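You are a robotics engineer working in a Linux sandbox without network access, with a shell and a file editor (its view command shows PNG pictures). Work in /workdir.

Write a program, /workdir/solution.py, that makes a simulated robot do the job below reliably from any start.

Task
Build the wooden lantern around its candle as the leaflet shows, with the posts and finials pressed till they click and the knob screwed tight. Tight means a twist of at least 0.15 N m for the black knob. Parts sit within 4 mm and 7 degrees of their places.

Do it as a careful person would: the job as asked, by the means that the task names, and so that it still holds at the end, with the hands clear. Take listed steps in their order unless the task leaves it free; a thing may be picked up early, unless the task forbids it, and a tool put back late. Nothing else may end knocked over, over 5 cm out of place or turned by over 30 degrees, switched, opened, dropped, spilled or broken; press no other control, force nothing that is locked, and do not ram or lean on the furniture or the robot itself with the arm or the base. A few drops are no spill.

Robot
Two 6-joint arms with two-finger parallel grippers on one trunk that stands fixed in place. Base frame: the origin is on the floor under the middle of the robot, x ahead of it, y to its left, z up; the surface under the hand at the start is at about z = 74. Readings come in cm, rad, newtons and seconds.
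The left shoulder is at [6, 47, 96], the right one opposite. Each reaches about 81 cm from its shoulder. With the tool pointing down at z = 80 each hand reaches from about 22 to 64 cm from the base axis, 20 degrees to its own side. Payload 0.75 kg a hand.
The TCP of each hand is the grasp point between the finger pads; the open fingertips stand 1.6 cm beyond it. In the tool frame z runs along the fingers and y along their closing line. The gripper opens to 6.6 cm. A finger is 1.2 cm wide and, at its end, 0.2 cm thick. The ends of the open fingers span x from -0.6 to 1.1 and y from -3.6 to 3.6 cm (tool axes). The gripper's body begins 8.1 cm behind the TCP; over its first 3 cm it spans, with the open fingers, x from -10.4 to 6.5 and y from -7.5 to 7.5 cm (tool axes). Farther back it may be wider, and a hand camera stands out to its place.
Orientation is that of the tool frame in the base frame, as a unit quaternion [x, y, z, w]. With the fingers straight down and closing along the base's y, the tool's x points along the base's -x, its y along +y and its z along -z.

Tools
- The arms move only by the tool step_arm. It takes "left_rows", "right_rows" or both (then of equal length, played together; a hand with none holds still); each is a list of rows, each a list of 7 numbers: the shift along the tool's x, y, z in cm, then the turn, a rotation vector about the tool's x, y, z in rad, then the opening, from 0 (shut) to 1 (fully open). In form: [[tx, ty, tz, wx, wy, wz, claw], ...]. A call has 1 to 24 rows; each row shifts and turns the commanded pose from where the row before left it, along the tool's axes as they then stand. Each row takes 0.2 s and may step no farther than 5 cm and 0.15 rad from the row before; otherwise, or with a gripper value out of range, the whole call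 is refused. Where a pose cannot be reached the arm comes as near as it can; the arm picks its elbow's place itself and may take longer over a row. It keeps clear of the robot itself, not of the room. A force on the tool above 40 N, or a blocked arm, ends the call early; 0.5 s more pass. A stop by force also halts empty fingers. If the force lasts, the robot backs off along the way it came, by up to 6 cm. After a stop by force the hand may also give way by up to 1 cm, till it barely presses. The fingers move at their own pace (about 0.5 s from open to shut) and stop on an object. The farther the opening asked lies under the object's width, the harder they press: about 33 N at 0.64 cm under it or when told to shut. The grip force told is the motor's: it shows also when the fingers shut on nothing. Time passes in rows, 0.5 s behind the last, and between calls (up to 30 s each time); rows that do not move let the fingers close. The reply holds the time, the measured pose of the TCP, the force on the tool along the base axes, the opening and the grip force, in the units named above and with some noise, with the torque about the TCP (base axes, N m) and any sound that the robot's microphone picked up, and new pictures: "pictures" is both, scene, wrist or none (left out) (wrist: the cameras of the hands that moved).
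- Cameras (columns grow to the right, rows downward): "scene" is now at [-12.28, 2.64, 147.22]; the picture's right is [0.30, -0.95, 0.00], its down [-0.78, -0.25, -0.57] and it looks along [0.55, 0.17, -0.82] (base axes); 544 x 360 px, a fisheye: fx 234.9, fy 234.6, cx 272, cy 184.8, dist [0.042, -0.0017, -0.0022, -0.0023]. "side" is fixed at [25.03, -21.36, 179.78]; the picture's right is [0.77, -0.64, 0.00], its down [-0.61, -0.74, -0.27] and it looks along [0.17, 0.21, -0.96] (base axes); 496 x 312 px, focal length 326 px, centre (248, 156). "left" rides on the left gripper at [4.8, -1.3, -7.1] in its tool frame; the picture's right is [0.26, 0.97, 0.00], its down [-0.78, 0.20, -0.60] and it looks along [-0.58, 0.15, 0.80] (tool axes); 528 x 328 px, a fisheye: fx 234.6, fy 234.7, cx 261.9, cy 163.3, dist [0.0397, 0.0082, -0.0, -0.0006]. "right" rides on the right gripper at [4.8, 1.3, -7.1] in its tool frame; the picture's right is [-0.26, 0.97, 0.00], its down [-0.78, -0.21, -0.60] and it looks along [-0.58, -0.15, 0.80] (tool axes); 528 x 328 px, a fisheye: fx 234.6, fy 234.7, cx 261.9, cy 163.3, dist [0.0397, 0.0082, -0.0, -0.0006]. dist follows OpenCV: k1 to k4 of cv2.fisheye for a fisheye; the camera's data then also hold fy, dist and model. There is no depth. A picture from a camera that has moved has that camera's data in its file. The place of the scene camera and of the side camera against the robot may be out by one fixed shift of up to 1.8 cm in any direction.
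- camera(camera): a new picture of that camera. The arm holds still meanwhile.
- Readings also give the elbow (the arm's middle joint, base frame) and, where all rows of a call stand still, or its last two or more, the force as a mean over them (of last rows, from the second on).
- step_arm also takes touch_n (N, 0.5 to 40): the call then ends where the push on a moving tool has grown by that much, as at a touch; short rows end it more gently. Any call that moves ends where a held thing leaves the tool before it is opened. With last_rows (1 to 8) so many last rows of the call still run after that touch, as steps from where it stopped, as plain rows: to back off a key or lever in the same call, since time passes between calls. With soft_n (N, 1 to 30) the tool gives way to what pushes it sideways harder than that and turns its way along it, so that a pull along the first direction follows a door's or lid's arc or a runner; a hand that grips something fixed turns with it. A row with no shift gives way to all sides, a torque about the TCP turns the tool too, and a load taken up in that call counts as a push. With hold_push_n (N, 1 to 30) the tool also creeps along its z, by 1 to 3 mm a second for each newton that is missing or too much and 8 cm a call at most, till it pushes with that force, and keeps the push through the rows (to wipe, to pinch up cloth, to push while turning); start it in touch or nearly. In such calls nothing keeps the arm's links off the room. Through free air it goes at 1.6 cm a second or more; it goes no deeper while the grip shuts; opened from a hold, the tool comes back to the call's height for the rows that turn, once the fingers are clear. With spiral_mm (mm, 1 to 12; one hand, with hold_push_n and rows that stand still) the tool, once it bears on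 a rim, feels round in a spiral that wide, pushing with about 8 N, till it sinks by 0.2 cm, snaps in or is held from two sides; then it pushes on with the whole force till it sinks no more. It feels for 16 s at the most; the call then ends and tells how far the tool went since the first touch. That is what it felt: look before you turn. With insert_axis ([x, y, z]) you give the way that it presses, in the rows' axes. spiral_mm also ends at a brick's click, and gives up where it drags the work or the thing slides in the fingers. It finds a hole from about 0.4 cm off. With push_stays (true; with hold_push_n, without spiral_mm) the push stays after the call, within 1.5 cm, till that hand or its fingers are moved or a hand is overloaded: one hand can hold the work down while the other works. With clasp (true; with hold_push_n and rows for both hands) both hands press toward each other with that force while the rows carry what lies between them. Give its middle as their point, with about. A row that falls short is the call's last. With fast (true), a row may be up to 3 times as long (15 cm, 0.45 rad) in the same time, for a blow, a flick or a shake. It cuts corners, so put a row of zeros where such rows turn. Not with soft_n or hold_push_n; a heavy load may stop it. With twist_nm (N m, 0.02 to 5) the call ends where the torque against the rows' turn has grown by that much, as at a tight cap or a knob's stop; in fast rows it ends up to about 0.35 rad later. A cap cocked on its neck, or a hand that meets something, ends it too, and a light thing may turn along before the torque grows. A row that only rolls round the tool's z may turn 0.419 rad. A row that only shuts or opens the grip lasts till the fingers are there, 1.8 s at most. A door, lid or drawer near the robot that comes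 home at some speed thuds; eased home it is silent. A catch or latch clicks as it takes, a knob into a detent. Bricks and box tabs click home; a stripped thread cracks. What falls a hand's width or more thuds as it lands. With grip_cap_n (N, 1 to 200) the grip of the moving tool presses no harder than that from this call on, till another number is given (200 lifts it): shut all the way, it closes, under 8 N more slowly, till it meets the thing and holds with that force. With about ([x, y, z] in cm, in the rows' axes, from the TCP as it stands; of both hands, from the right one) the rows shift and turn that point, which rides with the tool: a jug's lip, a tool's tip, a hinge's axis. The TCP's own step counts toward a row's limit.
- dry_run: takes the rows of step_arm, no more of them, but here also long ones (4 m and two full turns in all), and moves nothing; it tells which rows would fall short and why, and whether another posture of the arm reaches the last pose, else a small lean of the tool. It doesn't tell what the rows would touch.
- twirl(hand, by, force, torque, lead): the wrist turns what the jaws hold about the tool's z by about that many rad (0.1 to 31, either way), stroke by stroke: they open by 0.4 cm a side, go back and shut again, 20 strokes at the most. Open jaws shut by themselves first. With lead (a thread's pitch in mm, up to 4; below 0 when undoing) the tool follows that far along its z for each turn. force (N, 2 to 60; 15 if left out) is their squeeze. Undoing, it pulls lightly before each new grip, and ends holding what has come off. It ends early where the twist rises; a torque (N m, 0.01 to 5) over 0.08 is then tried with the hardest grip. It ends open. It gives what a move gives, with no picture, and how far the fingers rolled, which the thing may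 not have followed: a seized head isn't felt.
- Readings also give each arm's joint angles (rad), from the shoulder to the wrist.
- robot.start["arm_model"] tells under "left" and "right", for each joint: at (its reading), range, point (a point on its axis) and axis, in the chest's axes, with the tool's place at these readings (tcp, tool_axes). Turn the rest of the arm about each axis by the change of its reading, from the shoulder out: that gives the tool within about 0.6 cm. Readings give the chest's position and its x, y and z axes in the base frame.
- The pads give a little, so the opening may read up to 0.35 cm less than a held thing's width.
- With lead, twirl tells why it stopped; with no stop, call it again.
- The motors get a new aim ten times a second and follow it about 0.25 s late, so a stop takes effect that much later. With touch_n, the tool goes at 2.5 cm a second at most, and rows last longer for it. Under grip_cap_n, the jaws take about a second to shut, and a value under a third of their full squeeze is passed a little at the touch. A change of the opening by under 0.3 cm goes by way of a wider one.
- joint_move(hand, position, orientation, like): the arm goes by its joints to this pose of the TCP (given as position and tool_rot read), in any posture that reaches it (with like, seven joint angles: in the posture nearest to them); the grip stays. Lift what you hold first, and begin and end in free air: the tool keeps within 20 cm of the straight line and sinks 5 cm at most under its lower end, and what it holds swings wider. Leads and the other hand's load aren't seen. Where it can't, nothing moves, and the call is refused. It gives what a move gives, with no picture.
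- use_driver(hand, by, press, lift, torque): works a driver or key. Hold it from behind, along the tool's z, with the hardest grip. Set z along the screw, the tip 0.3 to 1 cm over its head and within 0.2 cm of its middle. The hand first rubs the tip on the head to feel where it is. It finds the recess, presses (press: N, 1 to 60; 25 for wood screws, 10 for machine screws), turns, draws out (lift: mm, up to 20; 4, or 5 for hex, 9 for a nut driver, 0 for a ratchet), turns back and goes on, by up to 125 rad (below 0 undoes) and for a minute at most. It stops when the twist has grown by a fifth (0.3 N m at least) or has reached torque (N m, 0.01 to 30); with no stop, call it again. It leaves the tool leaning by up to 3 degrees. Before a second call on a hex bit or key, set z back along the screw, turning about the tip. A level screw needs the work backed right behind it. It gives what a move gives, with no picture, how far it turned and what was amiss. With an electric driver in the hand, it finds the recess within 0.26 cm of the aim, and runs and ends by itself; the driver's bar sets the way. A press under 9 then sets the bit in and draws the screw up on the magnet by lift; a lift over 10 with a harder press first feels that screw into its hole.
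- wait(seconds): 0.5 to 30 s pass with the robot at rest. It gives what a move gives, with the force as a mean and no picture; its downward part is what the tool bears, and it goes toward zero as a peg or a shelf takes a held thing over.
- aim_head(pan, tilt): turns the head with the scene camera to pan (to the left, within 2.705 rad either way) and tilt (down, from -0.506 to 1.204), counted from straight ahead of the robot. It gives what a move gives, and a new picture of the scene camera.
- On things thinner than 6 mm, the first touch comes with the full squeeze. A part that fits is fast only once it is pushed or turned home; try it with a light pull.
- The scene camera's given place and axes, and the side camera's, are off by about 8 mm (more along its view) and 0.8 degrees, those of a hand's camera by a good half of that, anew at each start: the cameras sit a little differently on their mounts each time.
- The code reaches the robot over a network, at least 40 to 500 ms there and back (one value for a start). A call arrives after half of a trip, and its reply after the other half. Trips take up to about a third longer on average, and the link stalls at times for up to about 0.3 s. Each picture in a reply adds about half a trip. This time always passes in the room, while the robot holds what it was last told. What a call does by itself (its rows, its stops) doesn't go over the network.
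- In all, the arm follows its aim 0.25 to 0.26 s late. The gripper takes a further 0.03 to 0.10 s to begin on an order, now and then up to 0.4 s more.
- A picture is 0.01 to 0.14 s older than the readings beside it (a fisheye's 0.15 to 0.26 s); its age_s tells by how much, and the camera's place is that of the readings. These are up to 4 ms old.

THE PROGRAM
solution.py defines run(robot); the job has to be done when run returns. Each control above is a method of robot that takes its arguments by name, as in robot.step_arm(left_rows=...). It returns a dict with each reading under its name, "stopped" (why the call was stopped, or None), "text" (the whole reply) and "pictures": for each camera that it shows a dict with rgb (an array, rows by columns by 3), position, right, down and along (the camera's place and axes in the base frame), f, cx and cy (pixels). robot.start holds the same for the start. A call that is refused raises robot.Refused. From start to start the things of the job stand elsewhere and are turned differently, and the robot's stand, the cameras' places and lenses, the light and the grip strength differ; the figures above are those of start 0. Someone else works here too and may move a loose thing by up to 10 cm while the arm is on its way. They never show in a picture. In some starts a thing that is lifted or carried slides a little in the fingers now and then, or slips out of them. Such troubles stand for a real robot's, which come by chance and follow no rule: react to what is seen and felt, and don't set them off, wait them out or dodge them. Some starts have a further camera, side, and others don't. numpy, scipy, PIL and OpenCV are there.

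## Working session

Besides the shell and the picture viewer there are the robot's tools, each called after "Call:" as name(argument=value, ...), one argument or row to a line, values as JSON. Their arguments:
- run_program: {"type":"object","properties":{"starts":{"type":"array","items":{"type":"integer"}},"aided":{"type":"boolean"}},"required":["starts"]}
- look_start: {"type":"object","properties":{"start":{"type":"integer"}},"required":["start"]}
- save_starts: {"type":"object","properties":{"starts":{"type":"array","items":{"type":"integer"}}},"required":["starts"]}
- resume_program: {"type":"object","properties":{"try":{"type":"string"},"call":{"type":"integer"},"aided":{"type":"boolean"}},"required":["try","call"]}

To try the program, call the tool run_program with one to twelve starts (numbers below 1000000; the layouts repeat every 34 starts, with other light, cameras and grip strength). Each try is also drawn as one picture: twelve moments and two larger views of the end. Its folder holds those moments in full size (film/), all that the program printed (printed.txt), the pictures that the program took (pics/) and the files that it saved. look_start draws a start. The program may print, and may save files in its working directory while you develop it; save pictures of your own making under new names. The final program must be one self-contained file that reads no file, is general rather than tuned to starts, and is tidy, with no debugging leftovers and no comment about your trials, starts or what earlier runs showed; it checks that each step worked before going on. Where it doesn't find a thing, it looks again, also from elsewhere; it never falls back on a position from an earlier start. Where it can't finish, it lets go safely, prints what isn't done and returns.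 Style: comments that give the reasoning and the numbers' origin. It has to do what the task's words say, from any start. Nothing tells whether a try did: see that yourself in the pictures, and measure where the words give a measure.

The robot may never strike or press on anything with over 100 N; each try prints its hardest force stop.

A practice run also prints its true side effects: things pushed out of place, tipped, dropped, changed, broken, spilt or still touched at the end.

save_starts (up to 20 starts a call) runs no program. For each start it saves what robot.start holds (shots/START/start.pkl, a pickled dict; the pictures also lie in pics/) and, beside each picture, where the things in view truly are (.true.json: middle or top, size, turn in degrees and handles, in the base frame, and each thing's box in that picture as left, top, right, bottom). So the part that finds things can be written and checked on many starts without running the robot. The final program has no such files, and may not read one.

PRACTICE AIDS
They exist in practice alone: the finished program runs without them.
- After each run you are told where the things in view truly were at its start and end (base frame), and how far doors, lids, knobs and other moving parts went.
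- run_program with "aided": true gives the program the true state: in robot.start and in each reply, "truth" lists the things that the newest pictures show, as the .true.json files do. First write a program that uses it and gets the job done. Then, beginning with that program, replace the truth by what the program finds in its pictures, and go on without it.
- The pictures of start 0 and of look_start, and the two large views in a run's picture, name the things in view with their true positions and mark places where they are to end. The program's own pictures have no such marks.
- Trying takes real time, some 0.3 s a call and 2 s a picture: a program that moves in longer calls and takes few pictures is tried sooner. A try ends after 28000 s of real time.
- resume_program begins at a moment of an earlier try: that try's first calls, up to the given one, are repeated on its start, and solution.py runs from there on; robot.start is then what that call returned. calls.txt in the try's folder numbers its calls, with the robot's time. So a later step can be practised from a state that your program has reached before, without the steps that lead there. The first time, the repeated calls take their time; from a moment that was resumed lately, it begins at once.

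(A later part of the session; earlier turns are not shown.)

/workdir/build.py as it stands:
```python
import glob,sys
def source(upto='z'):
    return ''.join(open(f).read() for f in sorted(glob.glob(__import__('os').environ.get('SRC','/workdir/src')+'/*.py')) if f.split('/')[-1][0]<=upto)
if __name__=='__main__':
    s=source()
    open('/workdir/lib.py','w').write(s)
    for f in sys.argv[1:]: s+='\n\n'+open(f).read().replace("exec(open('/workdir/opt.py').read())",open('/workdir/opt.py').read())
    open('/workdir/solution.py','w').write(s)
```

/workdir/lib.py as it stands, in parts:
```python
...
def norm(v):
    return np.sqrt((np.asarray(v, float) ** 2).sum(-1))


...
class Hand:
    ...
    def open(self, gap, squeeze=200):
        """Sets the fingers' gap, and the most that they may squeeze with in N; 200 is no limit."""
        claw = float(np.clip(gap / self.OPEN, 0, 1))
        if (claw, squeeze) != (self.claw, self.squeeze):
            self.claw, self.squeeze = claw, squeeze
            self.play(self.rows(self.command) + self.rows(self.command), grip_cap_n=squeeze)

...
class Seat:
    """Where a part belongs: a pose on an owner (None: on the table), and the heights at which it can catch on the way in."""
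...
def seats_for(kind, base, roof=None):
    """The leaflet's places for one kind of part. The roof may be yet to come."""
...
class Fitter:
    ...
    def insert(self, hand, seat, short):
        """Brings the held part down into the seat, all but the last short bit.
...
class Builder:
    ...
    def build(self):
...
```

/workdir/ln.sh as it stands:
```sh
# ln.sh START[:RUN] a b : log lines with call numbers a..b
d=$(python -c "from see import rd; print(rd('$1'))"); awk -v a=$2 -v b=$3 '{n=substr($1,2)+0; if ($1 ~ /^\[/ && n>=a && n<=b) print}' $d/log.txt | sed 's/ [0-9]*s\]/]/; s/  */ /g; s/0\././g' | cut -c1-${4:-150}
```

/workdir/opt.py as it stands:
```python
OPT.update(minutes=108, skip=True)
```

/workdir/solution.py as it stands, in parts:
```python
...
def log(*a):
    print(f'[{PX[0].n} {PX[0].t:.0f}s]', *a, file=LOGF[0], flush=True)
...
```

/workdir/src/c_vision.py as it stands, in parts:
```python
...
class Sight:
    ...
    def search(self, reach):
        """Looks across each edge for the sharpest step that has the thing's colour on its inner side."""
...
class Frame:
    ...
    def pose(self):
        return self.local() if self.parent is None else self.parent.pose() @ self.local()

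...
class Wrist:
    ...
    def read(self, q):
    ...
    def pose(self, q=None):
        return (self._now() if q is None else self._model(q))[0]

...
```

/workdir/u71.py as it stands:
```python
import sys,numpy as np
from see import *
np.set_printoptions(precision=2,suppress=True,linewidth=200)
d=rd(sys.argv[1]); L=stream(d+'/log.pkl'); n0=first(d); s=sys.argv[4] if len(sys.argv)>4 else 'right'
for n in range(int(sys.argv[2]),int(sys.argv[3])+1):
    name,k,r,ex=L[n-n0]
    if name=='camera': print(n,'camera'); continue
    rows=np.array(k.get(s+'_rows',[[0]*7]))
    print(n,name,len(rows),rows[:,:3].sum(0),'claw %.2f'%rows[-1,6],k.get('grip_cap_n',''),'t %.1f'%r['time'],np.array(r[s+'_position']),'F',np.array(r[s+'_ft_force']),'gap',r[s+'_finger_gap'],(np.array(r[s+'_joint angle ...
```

```bash
cd /workdir; export OMP_NUM_THREADS=1 OPENBLAS_NUM_THREADS=1; rm -f v/a.png; python see.py s128 829 832 834 s133 993 996 998 --cols=3 --sc=1.2 --gamma=0.7;  python u71.py 133 995 1003; sh ln.sh 133 985 993 200; sh ln.sh 128 820 829 200; sh ln.sh 133 1010 1030 110;  sh ln.sh 128 844 860 110
```

```text
995 step_arm 1 [0 0 0] claw 0.00  t 2018.1 [ 46.33 -10.23  96.82] F [-0.6 -0.2  1.7] gap 6.59 [ 496  532 1290  784 1210 -668]
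996 camera
997 step_arm 1 [0 0 0] claw 0.00  t 2021.2 [ 46.33 -10.23  96.78] F [-1.1 -0.6  1. ] gap 6.59 [ 496  532 1292  784 1210 -668]
998 camera
999 step_arm 1 [0 0 0] claw 0.00  t 2023.8 [ 46.34 -10.25  96.75] F [-1.2 -0.3  0.3] gap 6.59 [ 494  532 1292  784 1210 -668]
1000 camera
1001 step_arm 1 [0 0 0] claw 0.00  t 2026.2 [ 46.34 -10.25  96.73] F [0.2 0.  1.9] gap 6.59 [ 494  532 1292  785 1210 -668]
1002 camera
1003 step_arm 1 [0 0 0] claw 0.00 6 t 2030.1 [ 46.34 -10.25  96.67] F [ 0.  -0.4  1.5] gap 6.59 [ 494  534 1292  785 1208 -668]
[987] look r .85 knob .95/40 
[988] look l .88 knob .80/29 
[988] left knob miss 1,1,11/0,0,0
[988] ===== finial cpu 225 min 65
[988] plan finial left cost 2.9 tilt .4 open 3.1 lean .00 [35.75 1.72 74.01] -> [45.91 1.46 9.61] q [ .79 1.46 -.46 1.08 2.1 ] [ .67 1.07 -.19 1.03 .37]
[993] look l .72 fini 1.00/19 off [ .06 .04 -1.9 ]
[821] look r .90 knob .90/40 
[822] look l .88 knob .88/29 
[822] left knob miss -1,1,5/0,-2,0
[822] ===== finial cpu 168 min 46
[822] plan finial right cost 4.0 tilt .5 open 3.1 lean .00 [ 33.58 -26.5 74.51] -> [37.41 -.84 9.53] q [ .61 1.83 -.38 1.14 2.57] [ .72 1. .5 1.4 -1.58]
[829] look r .78 fini .91/22 off [-.06 .11 -3.23]
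[1010] look l .66 
[1010] found 1 of 1 [('fin', 33.6, 13.4)]
[1010] plan finial left cost 1.7 tilt .4 open 3.1 lean .00 [33.59 13.35 74. ] -> [45.84 1.5 9.61] q [ .75 1.54
[1013] look l .78 fini .98/18 off [ .39 -.1 -1.93]
[1016] look l .73 fini .80/32 off [-.27 .06 -2.06]
[1018] look l .73 fini .90/38 off [-.08 -.08 .07]
[1019] shut 1.74 6
[1020] shut 1.62 200
[1022] look l .78 fini 1.00/20 in 0,0,3
[1025] look l .76 fini 1.00/20 miss -8,-1,176/11,5,0 in -1,-2,8
[1026] look r .85 fini 1.00/2 miss -7,-4,172/11,5,0 in -3,3,8
[1027] hover 0 miss 7,3,85/4,0,0 aim -1,0
[1028] look l .74 fini .95/20 miss 9,4,85/16,3,0 in -1,1,20
[1029] look r .85 fini 1.00/2 miss 10,4,84/16,3,0 in -2,2,20
[1030] hover 1 miss -17,7,78/3,4,0 aim -1,0
[844] ===== finial cpu 174 min 47
[844] plan finial right cost 4.4 tilt .5 open 3.1 lean .00 [ 33.52 -26.38 74.53] -> [37.41 -.84 9.53] q [ .61 
[848] look r .80 fini .97/23 off [ .29 .32 -2.86]
[851] look r .77 fini .91/27 off [-.06 -.18 -1.89]
[853] look r .79 fini .91/30 off [-.09 -.1 .4 ]
[855] look r .78 fini .94/29 off [ .13 -.14 .16]
[857] look r .79 fini .88/30 off [-.05 .04 .07]
[858] shut 1.74 6
[859] shut 1.72 200
```

View /workdir/v/a.png

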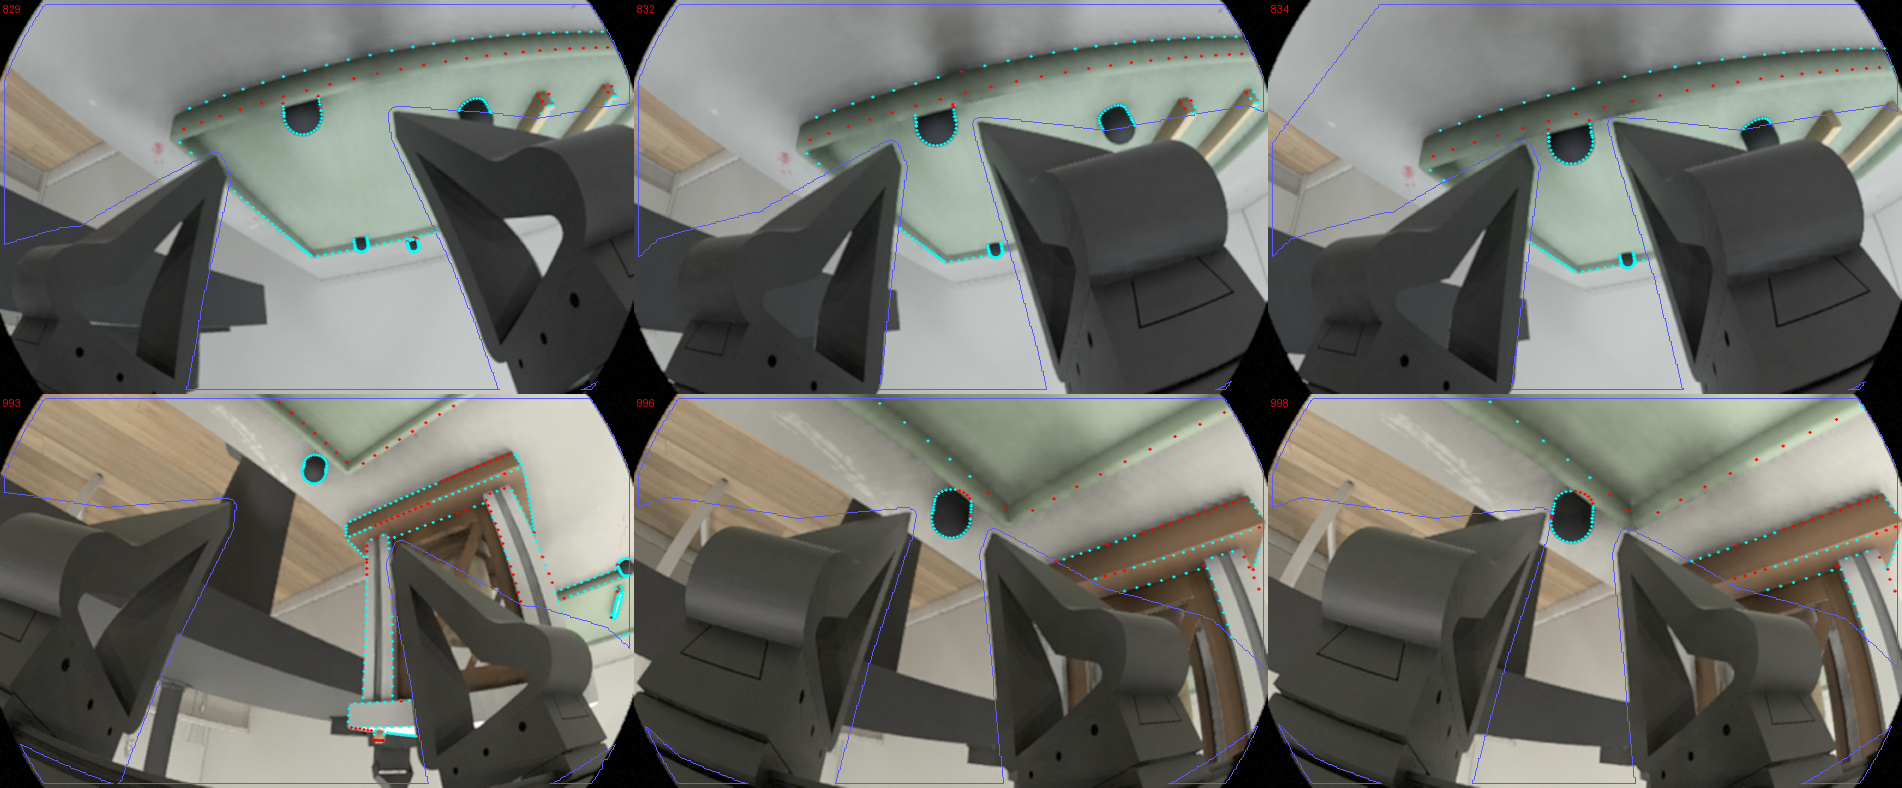

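```bash
cd /workdir; export OMP_NUM_THREADS=1 OPENBLAS_NUM_THREADS=1; ls runs/026_start133 | grep -v "^cp" ; sed -n 300,304p runs/026_start133/calls.txt | cut -c1-400; cat > u83.py <<'EOF'
import glob,re,collections
import numpy as np
np.set_printoptions(precision=2,suppress=True,linewidth=160)
G={'post':1.1,'finial':.7,'knob':.88,'dish':2.7,'candle':2.75,'roof':0}
offs=[[],[],[]]; 
for d in sorted(glob.glob('runs/02[3-9]_start*')):
    L=open(d+'/log.txt').read().split('\n'); seq=[]
    for l in L:
        if ' plan ' in l: seq=[]; kind=l.split()[3]
        m=re.search(r'off \[(.*?)\]',l)
        if m and 'look' in l: seq.append(np.array(m[1].split(),float))
        if ' shut ' in l and len(seq)>2:
            for k,o in enumerate(seq[2:5]): offs[k].append(o)
            if np.linalg.norm(seq[-1])>.35: print(d[5:],l.split()[0],kind,*seq[2:],l.split()[2:])
            seq=[]
for o in offs: o=np.array(o); print(len(o),np.quantile(np.linalg.norm(o,axis=1),[.5,.9,.97,.99]),np.quantile(o[:,2],[.01,.03,.1,.9,.99]))
EOF
python u83.py | sed 's/  */ /g; s/0\././g'
```

```text
calls.txt
dots.pkl
film
film.png
log.pkl
log.txt
pics
printed.txt
solution.py
300 628.5 s step_arm
301 631.1 s step_arm
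302 636.2 s step_arm
303 636.5 s camera
304 638.4 s step_arm
023_start80 [701 small [-.16 .23 -1.14] [-.16 .25 -1.11] [-.16 .28 -1.08] ['shut', '3.1', '200']
023_start84 [854 finial [-.16 .03 -.88] [-.16 .02 -.84] [-.16 .02 -.81] ['shut', '1.64', '200']
023_start87 [976 finial [-.04 .11 -.39] [-.07 .11 -.37] [-.07 .11 -.37] ['shut', '1.69', '200']
025_start99 [157 finial [-.02 -.27 -.37] ['shut', '1.64', '200']
025_start99 [187 finial [-.15 -.02 .35] [ .04 -.09 -.34] [-.1 .23 .36] ['shut', '1.62', '200']
025_start99 [241 finial [ .15 .01 -.36] ['shut', '1.66', '200']
026_start106 [95 knob [-.03 .19 .2 ] [ .33 -.41 -.37] [-.21 .33 .18] ['shut', '2.82', '6']
026_start124 [436 post [ .31 .17 -.52] [ .14 .16 -.5 ] [-.02 .2 -.52] ['shut', '1.92', '200']
026_start124 [803 medium [-.25 -.32 -1.16] [-.19 -.51 -.84] [-.09 -.72 -.78] ['shut', '4.4', '200']
026_start128 [839 finial [ .19 .05 -1.06] [ .17 .03 -1.04] [ .17 .03 -1.04] ['shut', '2.53', '6']
026_start129 [617 post [-.66 -.56 -1.94] [-.58 -.56 -1.95] [-.49 -.59 -1.94] ['shut', '1.92', '200']
026_start129 [653 post [-.66 -.65 -2.07] [-.81 -.62 -2.07] [-.61 -.44 -2.08] ['shut', '2.06', '200']
026_start133 [1003 finial [ .08 .41 -1.46] [ .07 .41 -1.43] [ .06 .42 -1.42] ['shut', '.0', '6']
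792 [.13 .27 .39 .77] [-.54 -.21 -.11 .16 .35]
345 [.13 .27 .52 1.11] [-1.08 -.37 -.13 .15 .27]
167 [.14 .33 1.05 1.69] [-1.6 -.81 -.18 .15 .33]
```

```bash
cd /workdir; export OMP_NUM_THREADS=1 OPENBLAS_NUM_THREADS=1; cat > u84.py <<'EOF'
# failed tries of enter: height over the gate after the look
import glob,re,collections
import numpy as np
import build
exec(build.source())
np.set_printoptions(precision=2,suppress=True,linewidth=160)
base=Seat('base',None,pose()); out=collections.defaultdict(list)
for d in sorted(glob.glob('runs/02[3-9]_start*')):
    L=open(d+'/log.txt').read().split('\n')
    for k,l in enumerate(L):
        if ' plan ' in l: kind=re.search(r'plan (.*?) (left|right) ',l)[1]
        if ' sink ' in l and 'look' in L[k-1] and 'miss' in l and kind!='base':
            j=k-1
            while 'look' in L[j] or 'trace' in L[j]: j-=1
            if 'hover' not in L[j]: continue
            j=k+1; last=l
            while j<len(L) and ('look' in L[j] or 'trace' in L[j] or 'wiggle' in L[j]): last=L[j] if 'miss' in L[j] else last; j+=1
            if j<len(L) and 'hover' in L[j]:
                h=int(re.search(r'miss \S+,\S+,(-?\d+)/',last)[1])/100; gates=seats_for(kind,base)[0].gates
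                out[kind].append(min((h-g for g in gates),key=abs))
for k,v in out.items(): print(k,len(v),np.quantile(v,[.05,.25,.5,.75,.95]),'above .08: %.2f'%np.mean(np.array(v)>.08))
EOF
python u84.py
```

```text
post 125 [-0.17 -0.04  0.04  0.11  0.2 ] above .08: 0.32
panel 50 [-11.13 -11.09 -11.06 -11.03  -0.01] above .08: 0.00
large block 4 [-0.16 -0.14 -0.11 -0.08 -0.05] above .08: 0.00
small block 3 [-0.15 -0.15 -0.14 -0.13 -0.11] above .08: 0.00
dish 15 [-0.15 -0.13 -0.06 -0.04  0.01] above .08: 0.07
finial 60 [-0.08  0.02  0.09  0.11  0.5 ] above .08: 0.57
roof 12 [-0.08 -0.03  0.1   0.4   0.62] above .08: 0.50
knob 1 [0.08 0.08 0.08 0.08 0.08] above .08: 0.00
medium block 1 [-0.1 -0.1 -0.1 -0.1 -0.1] above .08: 0.00
```

```bash
cd /workdir; export OMP_NUM_THREADS=1 OPENBLAS_NUM_THREADS=1; sed -n 120,236p src/b_*.py; sh ln.sh 130 534 575 100
```

```text
            root = np.sqrt(np.maximum(b * b - a * ((start * start).sum(1) - 1), 0))
            return (-b - root) / a, (-b + root) / a

        spans = [slabs(points - middle, ray, half - skin) for middle, half in self.boxes]
        # A cylinder is a ball without end that is cut flat.
        rods = [((x, y, (low + high) / 2), np.array([r, r, np.inf]), (high - low) / 2) for x, y, low, high, r, _ in self.cylinders]
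        for middle, half, cut in self.balls + rods:
            a = sphere((points - middle) / (half - skin), ray / (half - skin))
            b = slabs(points[:, 2:] - middle[2], ray[:, 2:], cut - skin)
            spans.append((np.maximum(a[0], b[0]), np.minimum(a[1], b[1])))
        for enter, leave in spans:
            hidden |= (leave > np.maximum(enter, 0)) & (enter < 1)
        return hidden


# The kit's sizes, measured from close pictures of its parts. Each part's origin is the middle of
# its underside.
BASE_TOP = 2.0
CORNERS = [(5.0 * i, 5.0 * j) for i, j in ((1, 1), (-1, 1), (-1, -1), (1, -1))]
TENON, POST_TOP = 1.1, 14.12
PANEL_HEIGHT = 12.8
ROOF_TOP, SCREW_TOP = 1.42, 7.7
ROOF_PINS = [(1.045 * x, 1.045 * y) for x, y in CORNERS]
BLOCK_HEIGHT = 1.2
BLOCK_WIDTHS = {'large block': 5.8, 'medium block': 4.5, 'small block': 3.2}
TRAY_FLOOR, TRAY_RIM, TRAY_SIZE = 0.5, 1.5, (32.0, 28.0)
LEAFLET_LEAN = 0.41
RACK_PLACES, POST_ROW, PANEL_ROW = (-4.6, 0.6, 5.8, 11.0), -6.95, 6.05   # along and across the left tray


def kit_shapes():
    shapes = {}
    base = shapes['base'] = Shape(BROWN, 0.5).box(0, 0, 0.25, BASE_TOP, 14.5, 14.5)
    base.cylinder(0, 0, BASE_TOP, BASE_TOP + 0.7, 0.33, (1,), CREAM)
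    for x, y in CORNERS:
        base.rectangle(x, y, BASE_TOP, 1.2, 1.2, 1, inward=True)
    shapes['dish'] = Shape(BROWN, 0.4).cylinder(0, 0, 0, 1.5, 2.9).ring(0, 0, 1.5, 2.3, 1, inward=True)
    shapes['candle'] = Shape(CREAM, 0.5).cylinder(0, 0, 0, 7.0, 2.19).solid(0, 0, 7.0, 8.9, 0.8, 0.8)
    post = shapes['post'] = Shape(GREY, 0.6).box(0, 0, TENON, POST_TOP, 2.0, 2.0).box(0, 0, 0, TENON, 1.1, 1.1, (-1,))
    post.cylinder(0, 0, POST_TOP, 15.0, 0.33, (1,), CREAM)
    for R, y in itertools.product(map(about_z, QUARTERS), (-0.29, 0.29)):   # a groove in each face
        post.line(R @ [1, y, TENON], R @ [1, y, POST_TOP - 0.3], R[:, 0], R[:, 0])
    shapes['panel'] = Shape(BROWN, 0.7).box(0, 0, 0, PANEL_HEIGHT, 8.6, 0.5)
    roof = shapes['roof'] = Shape(GREY, 0.5).box(0, 0, 0, ROOF_TOP, 13.25, 13.25)
    roof.box(0, 0, ROOF_TOP, 4.8, 1.15, 1.15, (1,), CREAM).cylinder(0, 0, 4.8, SCREW_TOP, 0.36, (1,))
    for x, y in ROOF_PINS:
        roof.cylinder(x, y, ROOF_TOP, ROOF_TOP + 0.7, 0.3, (1,), CREAM)
    for name, wide in BLOCK_WIDTHS.items():
        block = shapes[name] = Shape(BROWN, 0.35).box(0, 0, 0, BLOCK_HEIGHT, wide, wide)
        block.rectangle(0, 0, BLOCK_HEIGHT, 1.3, 1.3, 1, inward=True)
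    bead = shapes['bead'] = Shape(GREY, 0.2).ball(0.9, 1.24, 1.24, cut=0.9)
    bead.ring(0, 0, 0, 0.835, -1).ring(0, 0, 1.8, 0.835, 1).ring(0, 0, 1.8, 0.44, 1, inward=True)
    knob = shapes['knob'] = Shape(BLACK, 0.3).cylinder(0, 0, 0, 0.9, 1.08, (-1,))
    knob.cylinder(0, 0, 0.9, 1.86, 1.48, (-1,)).ball(1.86, 1.48, 1.24)
    shapes['finial'] = Shape(BLACK, 0.2).cylinder(0, 0, 0, 0.95, 0.83, (-1,)).ball(0.95, 0.83, 0.85)
    long, wide = TRAY_SIZE
    tray = shapes['tray'] = Shape(GREEN, 1.0).rectangle(0, 0, 0, long - 0.25, wide - 0.25, -1)
    tray.rectangle(0, 0, TRAY_RIM - 0.15, long - 0.1, wide - 0.1, 1)   # the rim is rounded
    tray.solid(0, 0, 0, TRAY_FLOOR, long - 0.3, wide - 0.3)
    for sign in (-1, 1):
        tray.solid(sign * (long / 2 - 0.3), 0, 0, TRAY_RIM - 0.15, 0.35, wide - 0.25)
        tray.solid(0, sign * (wide / 2 - 0.3), 0, TRAY_RIM - 0.15, long - 0.25, 0.35)
    rack = shapes['rack'] = Shape(CREAM, 0.8).box(3.2, POST_ROW, TRAY_FLOOR, TRAY_FLOOR + TENON, 20.0, 3.4, (1,))
    for x in RACK_PLACES:
        rack.solid(x - 0.65, PANEL_ROW, TRAY_FLOOR, 1.7, 0.6, 7.2).solid(x + 0.65, PANEL_ROW, TRAY_FLOOR, 1.7, 0.6, 7.2)
    shapes['leaflet'] = Shape(CREAM, 1.5).box(0, 0, 0, 29.7, 0.3, 42.0)
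    # The robot's own stand, with the margin at which the arms refuse to go nearer.
    shapes['stand'] = Shape(BLACK, 1.0).solid(-6, 0, 0, 85.0, 50, 130)
    shapes['wall'] = Shape(GREY, 1.0).solid(0, -5, 0, 100, 200, 10)
    shapes['sticks'] = Shape(CREAM, 0.8).box(10, 5, TRAY_FLOOR, 1.7, 0.8, 10, (1,)).box(4, 5, TRAY_FLOOR, 1.7, 0.8, 10, (1,))
    # The gripper behind its fingers, within the span that the task gives: the rail, the bracket,
    # the camera and the wrist.
    shapes['gripper'] = (Shape(BLACK, 1.0).solid(0.25, 0, -11.1, -8.1, 7.5, 15.0).solid(-6.9, 0, -14.0, -8.1, 7.0, 6.0)
                         .solid(5.0, 0, -11.0, -6.2, 3.0, 5.0).solid(0, 0, -23.0, -11.1, 7.0, 7.0))
    shapes['fingers'] = Shape(BLACK, 1.0).solid(0.6, 0, -8.1, 1.6, 5.0, 13.0)
    shapes['forearm'] = Shape(BLACK, 1.0).solid(0, 0, -3.0, FOREARM, 7.0, 7.0)
    return {name: shape.done() for name, shape in shapes.items()}


SHAPES = kit_shapes()

# A finger in the tool frame, measured from the hand cameras' pictures, with y counted outward from
# its inner face. Its tip, knuckle, bulge and root are each given as z, both ends in x, and thickness.
FINGER = [(1.6, -0.18, 0.78, 0.21), (-3.4, -1.4, 1.9, 3.0), (-4.7, -1.7, 2.95, 3.9), (-7.0, -2.0, 3.2, 4.2)]
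TIP = np.array([0.3, 0.0, 1.6])


def finger_corners(gap, side):
    """The corners of each section; the inner face recedes a little from the tip on."""
    return [np.array([(x, side * (gap / 2 + y), z) for x in (back, front) for y in (0.065 * (TIP[2] - z), thick)])
            for z, back, front, thick in FINGER]


def finger_section(z):
    """A finger's ends in x and its thickness at this z."""
    sections = np.array(FINGER)[::-1]
    return [np.interp(z, sections[:, 0], sections[:, k]) for k in (1, 2, 3)]


def finger_bodies(gap):
    """Both fingers as stacks of boxes, for what they hide."""
    shape = Shape(BLACK, 1.0)
    for side, (low, high) in itertools.product((-1, 1), itertools.pairwise((-8.1, -4.7, -2.8, -1.2, 0.3, 1.6))):
        back, front, thick = finger_section((low + high) / 2)
        shape.solid((back + front) / 2, side * (gap + thick) / 2, low, high, front - back, thick)
    return shape.done()


def finger_shape(gap):
    """The edges that both fingertips show against the background: outer, inner and the very end."""
    shape = Shape(BLACK, 0.25)
    for side in (-1, 1):
        tip, inward = finger_corners(gap, side)[0], (0, -side, 0)
        shape.line(tip[3], tip[3] + [0.648, 1.17 * side, -3.0], (0.98, 0, 0.2), (0, 0.93 * side, 0.37))
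        shape.line(tip[0], tip[0] + [-1.026, 0.264 * side, -3.0], (-0.95, 0, 0.3), inward)
        shape.line(tip[0], tip[2], UP, inward)
    return shape.done()
[534] ===== panel cpu 137 min 27
[534] plan panel left cost .7 tilt .3 open 1.9 lean .00 [49.75 46.17 74.5 ] -> [43.17 9.97 75.96] q 
[538] look l .86 pane .95/62 off [ .09 .19 -1.95]
[541] look l .80 pane .92/70 off [-.01 -.01 -2.47]
[543] look l .81 pane .92/60 off [.02 .14 .1 ]
[544] shut .38 200
[546] look l .76 pane .85/33 in -11,1,-10
[550] look l .86 pane .91/34 miss -9,11,1416/2,6,-2 in -13,-3,-11
[551] trace base .60 57,-11,0,-1,0,37
[551] look r .85 pane .74/69 miss -6,12,1411/12,2,-6 in -4,2,-1
[552] hover 0 miss -2,5,1342/2,0,-2 aim -3,-6
[553] look l .87 pane .94/33 miss -7,2,1345/1,0,-2 in -5,1,-2
[554] look r .86 pane .75/71 miss -7,4,1345/3,0,-1 in -3,1,0
[555] sink .82 up .26 miss 5,4,1276/-1,-5,4
[556] wiggle up -.02 miss 6,3,1249/1,-4,4
[557] sink .70 up .16 miss 1,1,1195/2,-4,-3
[558] sink 1.00 up -.08 miss 3,-3,1071/2,-5,0
[559] sink 1.50 up .42 miss 4,-8,970/1,-7,0
[560] sink 1.50 up -.20 miss -11,-2,757/4,0,2
[561] sink 1.50 up -.05 miss -8,-3,622/2,-2,2
[562] sink 1.50 up -.03 miss -3,-3,473/2,-2,-2
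[563] sink 1.50 up .01 miss -4,-1,327/3,0,-2
[564] sink 1.50 up .02 miss -3,-2,178/2,0,-5
[565] sink 1.50 up -.02 miss -5,0,24/1,0,-6
[566] sink .45 up .26 miss 11,-11,6/-7,-2,2
[567] look l .87 pane 1.00/6 miss 2,-1,10/-4,3,5 in -4,3,-1
[568] look r .88 pane .89/9 miss 2,-2,7/-4,3,4 in -4,5,-1
[572] look l .87 pane .93/29 
[573] look r .89 pane .90/21 
[573] left panel miss 0,0,2/0,0,10
[573] ===== panel cpu 150 min 30
[573] plan panel left cost .0 tilt .1 open 1.9 lean .00 [54.96 45.7 74.52] -> [36.37 7.84 75.93] q [
```

```bash
cd /workdir; export OMP_NUM_THREADS=1 OPENBLAS_NUM_THREADS=1; sed -i "s/out\[kind\].append(min((h-g for g in gates),key=abs))/out[kind].append(min((h-g for g in gates),key=abs)); W[kind,d[5:]]+=1/; s/^base=Seat/W=collections.Counter(); base=Seat/" u84.py; echo "print([(k,v) for k,v in W.items() if v>3])" >> u84.py; python u84.py | tail -1; sh ln.sh 132 860 880 100;  sh ln.sh 133 1027 1045 100
```

```text
[(('finial', '023_start85'), 29), (('post', '023_start87'), 4), (('finial', '023_start90'), 13), (('finial', '023_start91'), 14), (('post', '026_start106'), 56), (('roof', '026_start106'), 5), (('dish', '026_start124'), 10), (('post', '026_start126'), 4), (('post', '026_start127'), 7), (('post', '026_start129'), 21), (('panel', '026_start129'), 47), (('roof', '026_start129'), 6), (('post', '026_start130'), 9), (('post', '026_start132'), 6), (('post', '026_start143'), 4)]
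[860] look r .85 fini 1.00/38 off [-.2 .01 .27]
[862] look r .87 fini 1.00/38 off [ . -.03 .05]
[863] shut 1.76 6
[864] shut 1.69 200
[866] look r .80 fini .88/24 in 2,-2,1
[870] look r .87 fini .91/23 miss -47,13,215/-6,-5,0 in 5,-8,6
[871] look l .80 fini .30/6 miss -47,13,214/-7,-5,0 in 5,-8,6
[872] hover 0 miss 4,-12,91/2,0,0 aim 0,0
[873] look r .91 fini 1.00/23 miss 4,-12,93/2,2,0 in 7,-11,4
[874] look l .80 fini .31/6 miss 3,-11,90/2,3,0 in 6,-9,3
[875] hover 1 miss 7,2,88/5,4,0 aim 0,0
[876] look r .92 fini 1.00/23 miss 6,-2,90/5,4,0 in 7,-11,2
[877] look l .79 fini .30/6 miss 6,-2,89/5,5,0 in 6,-11,2
[878] sink .56 up .22 miss 7,4,58/4,-1,0
[879] look r .89 fini 1.00/23 miss 7,-2,60/4,0,0 in 7,-13,1
[880] look l .84 fini .58/6 miss 6,-1,53/3,2,0 in 4,-6,-2
[1027] hover 0 miss 7,3,85/4,0,0 aim -1,0
[1028] look l .74 fini .95/20 miss 9,4,85/16,3,0 in -1,1,20
[1029] look r .85 fini 1.00/2 miss 10,4,84/16,3,0 in -2,2,20
[1030] hover 1 miss -17,7,78/3,4,0 aim -1,0
[1031] hover 2 miss -3,-5,101/-6,-5,0 aim -1,0
[1032] trace base .63 2,7,1,2,1,1
[1032] look l .71 fini 1.00/20 miss 0,-6,104/3,-1,0 in -1,2,30 LOW post .00/18
[1033] look r .83 fini .81/1 miss 0,-6,104/5,0,0 in -1,1,32
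[1034] sink .58 up -.17 miss -8,7,17/16,12,0
[1035] ! step_arm ['heard: snap']
[1035] sink .70 up .39 miss 4,-1,2/10,8,0
[1038] ===== finial cpu 253 min 69
[1038] plan finial right cost 4.5 tilt .4 open 3.1 lean .00 [ 58.07 -19.73 74.02] -> [35.46 2.7 9.52
[1041] look r .75 fini .91/15 off [ -.15 -.13 -1.96]
[1044] look r .82 fini .80/22 off [-.14 -.03 -2.34]
```

```bash
cd /workdir; grep -l "pop" runs/*/log.txt | tr '\n' ' '; for f in $(grep -l "pop" runs/*/log.txt | tail -4); do echo $f; grep -m1 -B7 -A5 "pop" $f | sed 's/ [0-9]*s\]/]/; s/  */ /g; s/0\././g' | cut -c1-140; done; cat > u85.py <<'EOF'
import glob,re
for d in sorted(glob.glob('runs/02[3-9]_start*')):
    L=open(d+'/log.txt').read().split('\n'); out=[]
    for k,l in enumerate(L):
        if 'felt' in l:
            j=k-2; s=[]
            while ' sink ' in L[j]:
                m=re.search(r'up (\S+) miss \S+,\S+,(-?\d+)/',L[j]); j-=1
                if m: s.insert(0,'%s:%s'%(m[2],m[1].replace('0.','.')))
            if s: out.append(s[-1])
    print(d[5:].replace('_start',':'),*out[:8])
EOF
python u85.py
```

```text
runs/022_start78/log.txt
[1067] sink .11 up .45 miss 1,10,0/9,-8,0
[1071] look r .90 fini 1.00/30 
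[1072] look l .76 fini 1.00/18 
[1072] left finial miss -2,0,4/1,0,0
[1072] ===== finial cpu 470 min 99
[1072] Traceback (most recent call last):
 File "solution.py", line 2468, in run
 OPT['skipped'].append(b.todo.pop(0)); b.build()
 ~~~~~~~^^
 File "solution.py", line 2347, in build
 if self.attempt(self.step, name):
 ~~~~~~~~~~~~^^^^^^^^^^^^^^^^^
 File "solution.py", line 2446, in _att
runs/023_start80/log.txt
[1036] look l .80 fini .85/9 miss -6,3,90/3,3,0 in -10,-13,-20
[1037] sink .55 up .05 miss -5,9,41/3,5,0
[1038] sink .70 up .35 miss 8,15,2/7,0,0
[1039] sink .12 up .49 miss 9,14,4/11,-3,0
[1040] press 4 z 92.46 gap 1.66
[1041] ! step_arm ['heard: snap']
[1041] press 9 z 92.45 gap 1.66
[1042] ! step_arm ['heard: pop']
[1045] look r .83 fini 1.00/34 
[1046] look l .83 fini 1.00/20 
[1046] left finial miss 1,-2,11/2,0,0
[1046] X new Trouble('the finial has not clicked') < step add
[1046] ===== finial cpu 329 min 68
runs/026_start124/log.txt
[1240] sink .70 up .17 
[1241] sink .09 up .26 
[1245] look l .81 bead .79/70 off [ .03 .19 -3.62]
[1245] left bead 
[1245] ===== bead cpu 1422 min 112
[1245] Traceback (most recent call last):
 File "solution.py", line 2698, in run
 OPT['skipped'].append(b.todo.pop(0)); b.build()
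 ~~~~~~~^^
 File "solution.py", line 2577, in build
 if self.attempt(self.step, self.todo[0]):
 ~~~~~~~~~~~~^^^^^^^^^^^^^^^^^^^^^^^^^
 File "solution.py", line 2673, in _att
runs/026_start129/log.txt
[1716] sink .70 up .06 
[1717] sink .10 up .08 
[1721] look r .94 roof .94/123 off [ .66 -1.09 -5.1 ]
[1721] left roof 
[1721] ===== roof cpu 746 min 112
[1721] Traceback (most recent call last):
 File "solution.py", line 2698, in run
 OPT['skipped'].append(b.todo.pop(0)); b.build()
 ~~~~~~~^^
 File "solution.py", line 2577, in build
 if self.attempt(self.step, self.todo[0]):
 ~~~~~~~~~~~~^^^^^^^^^^^^^^^^^^^^^^^^^
 File "solution.py", line 2673, in _att
023:80 122:.52 116:.45 226:.14 117:.44
023:81 122:.52 129:.59 122:.53 130:.62
023:82 118:.47 130:.58 209:-.02 113:.41
023:83 303:.95 203:.62 111:.39 136:.65
023:84 111:.40 122:.54 128:.59 116:.47
023:85 159:.19 126:.54 128:.59 127:.58
023:86 129:.58 125:.56 128:.58 131:.62
023:87 121:.49 122:.51 124:.52 116:.47
023:88 125:.55 120:.51 202:.62 118:.47
023:89 217:.04 116:.46 302:.91 118:.49
023:90 114:1.14 131:.62 122:.53 122:.52
023:91 121:.49 128:.57 119:.50 122:.53
024:100
024:101
024:109
024:113
024:92
024:93
024:94
024:95
024:96
024:97
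024:98
024:99
025:100
025:101
025:109
025:113
025:92
025:93
025:94
025:95
025:96
025:97
025:98
025:99
026:106 117:.47 95:.92 257:.46 149:.10 107:.38 110:.40
026:124 120:.47 124:.55 116:.44 128:.57
026:126 127:.56 124:.54 115:.46 126:.55
026:127 211:.01 121:.50 240:1.00 111:.40
026:128 116:.46 119:.50 122:.53 96:.96
026:129 214:.04 117:.50 123:.54 314:1.05 265:.57 -10:-.10 199:-.12
026:130 118:.48 118:.48 127:.58 112:.44 116:.46
026:131 196:.55 129:.59 124:.55 125:.55
026:132 132:.62 129:.59 218:.79 134:.65
026:133 211:.01 116:.47 124:.54 352:1.46
026:143 149:.09 149:.08 122:.52 218:.07
026:147 124:.54 123:.54 130:.60 128:.58
```

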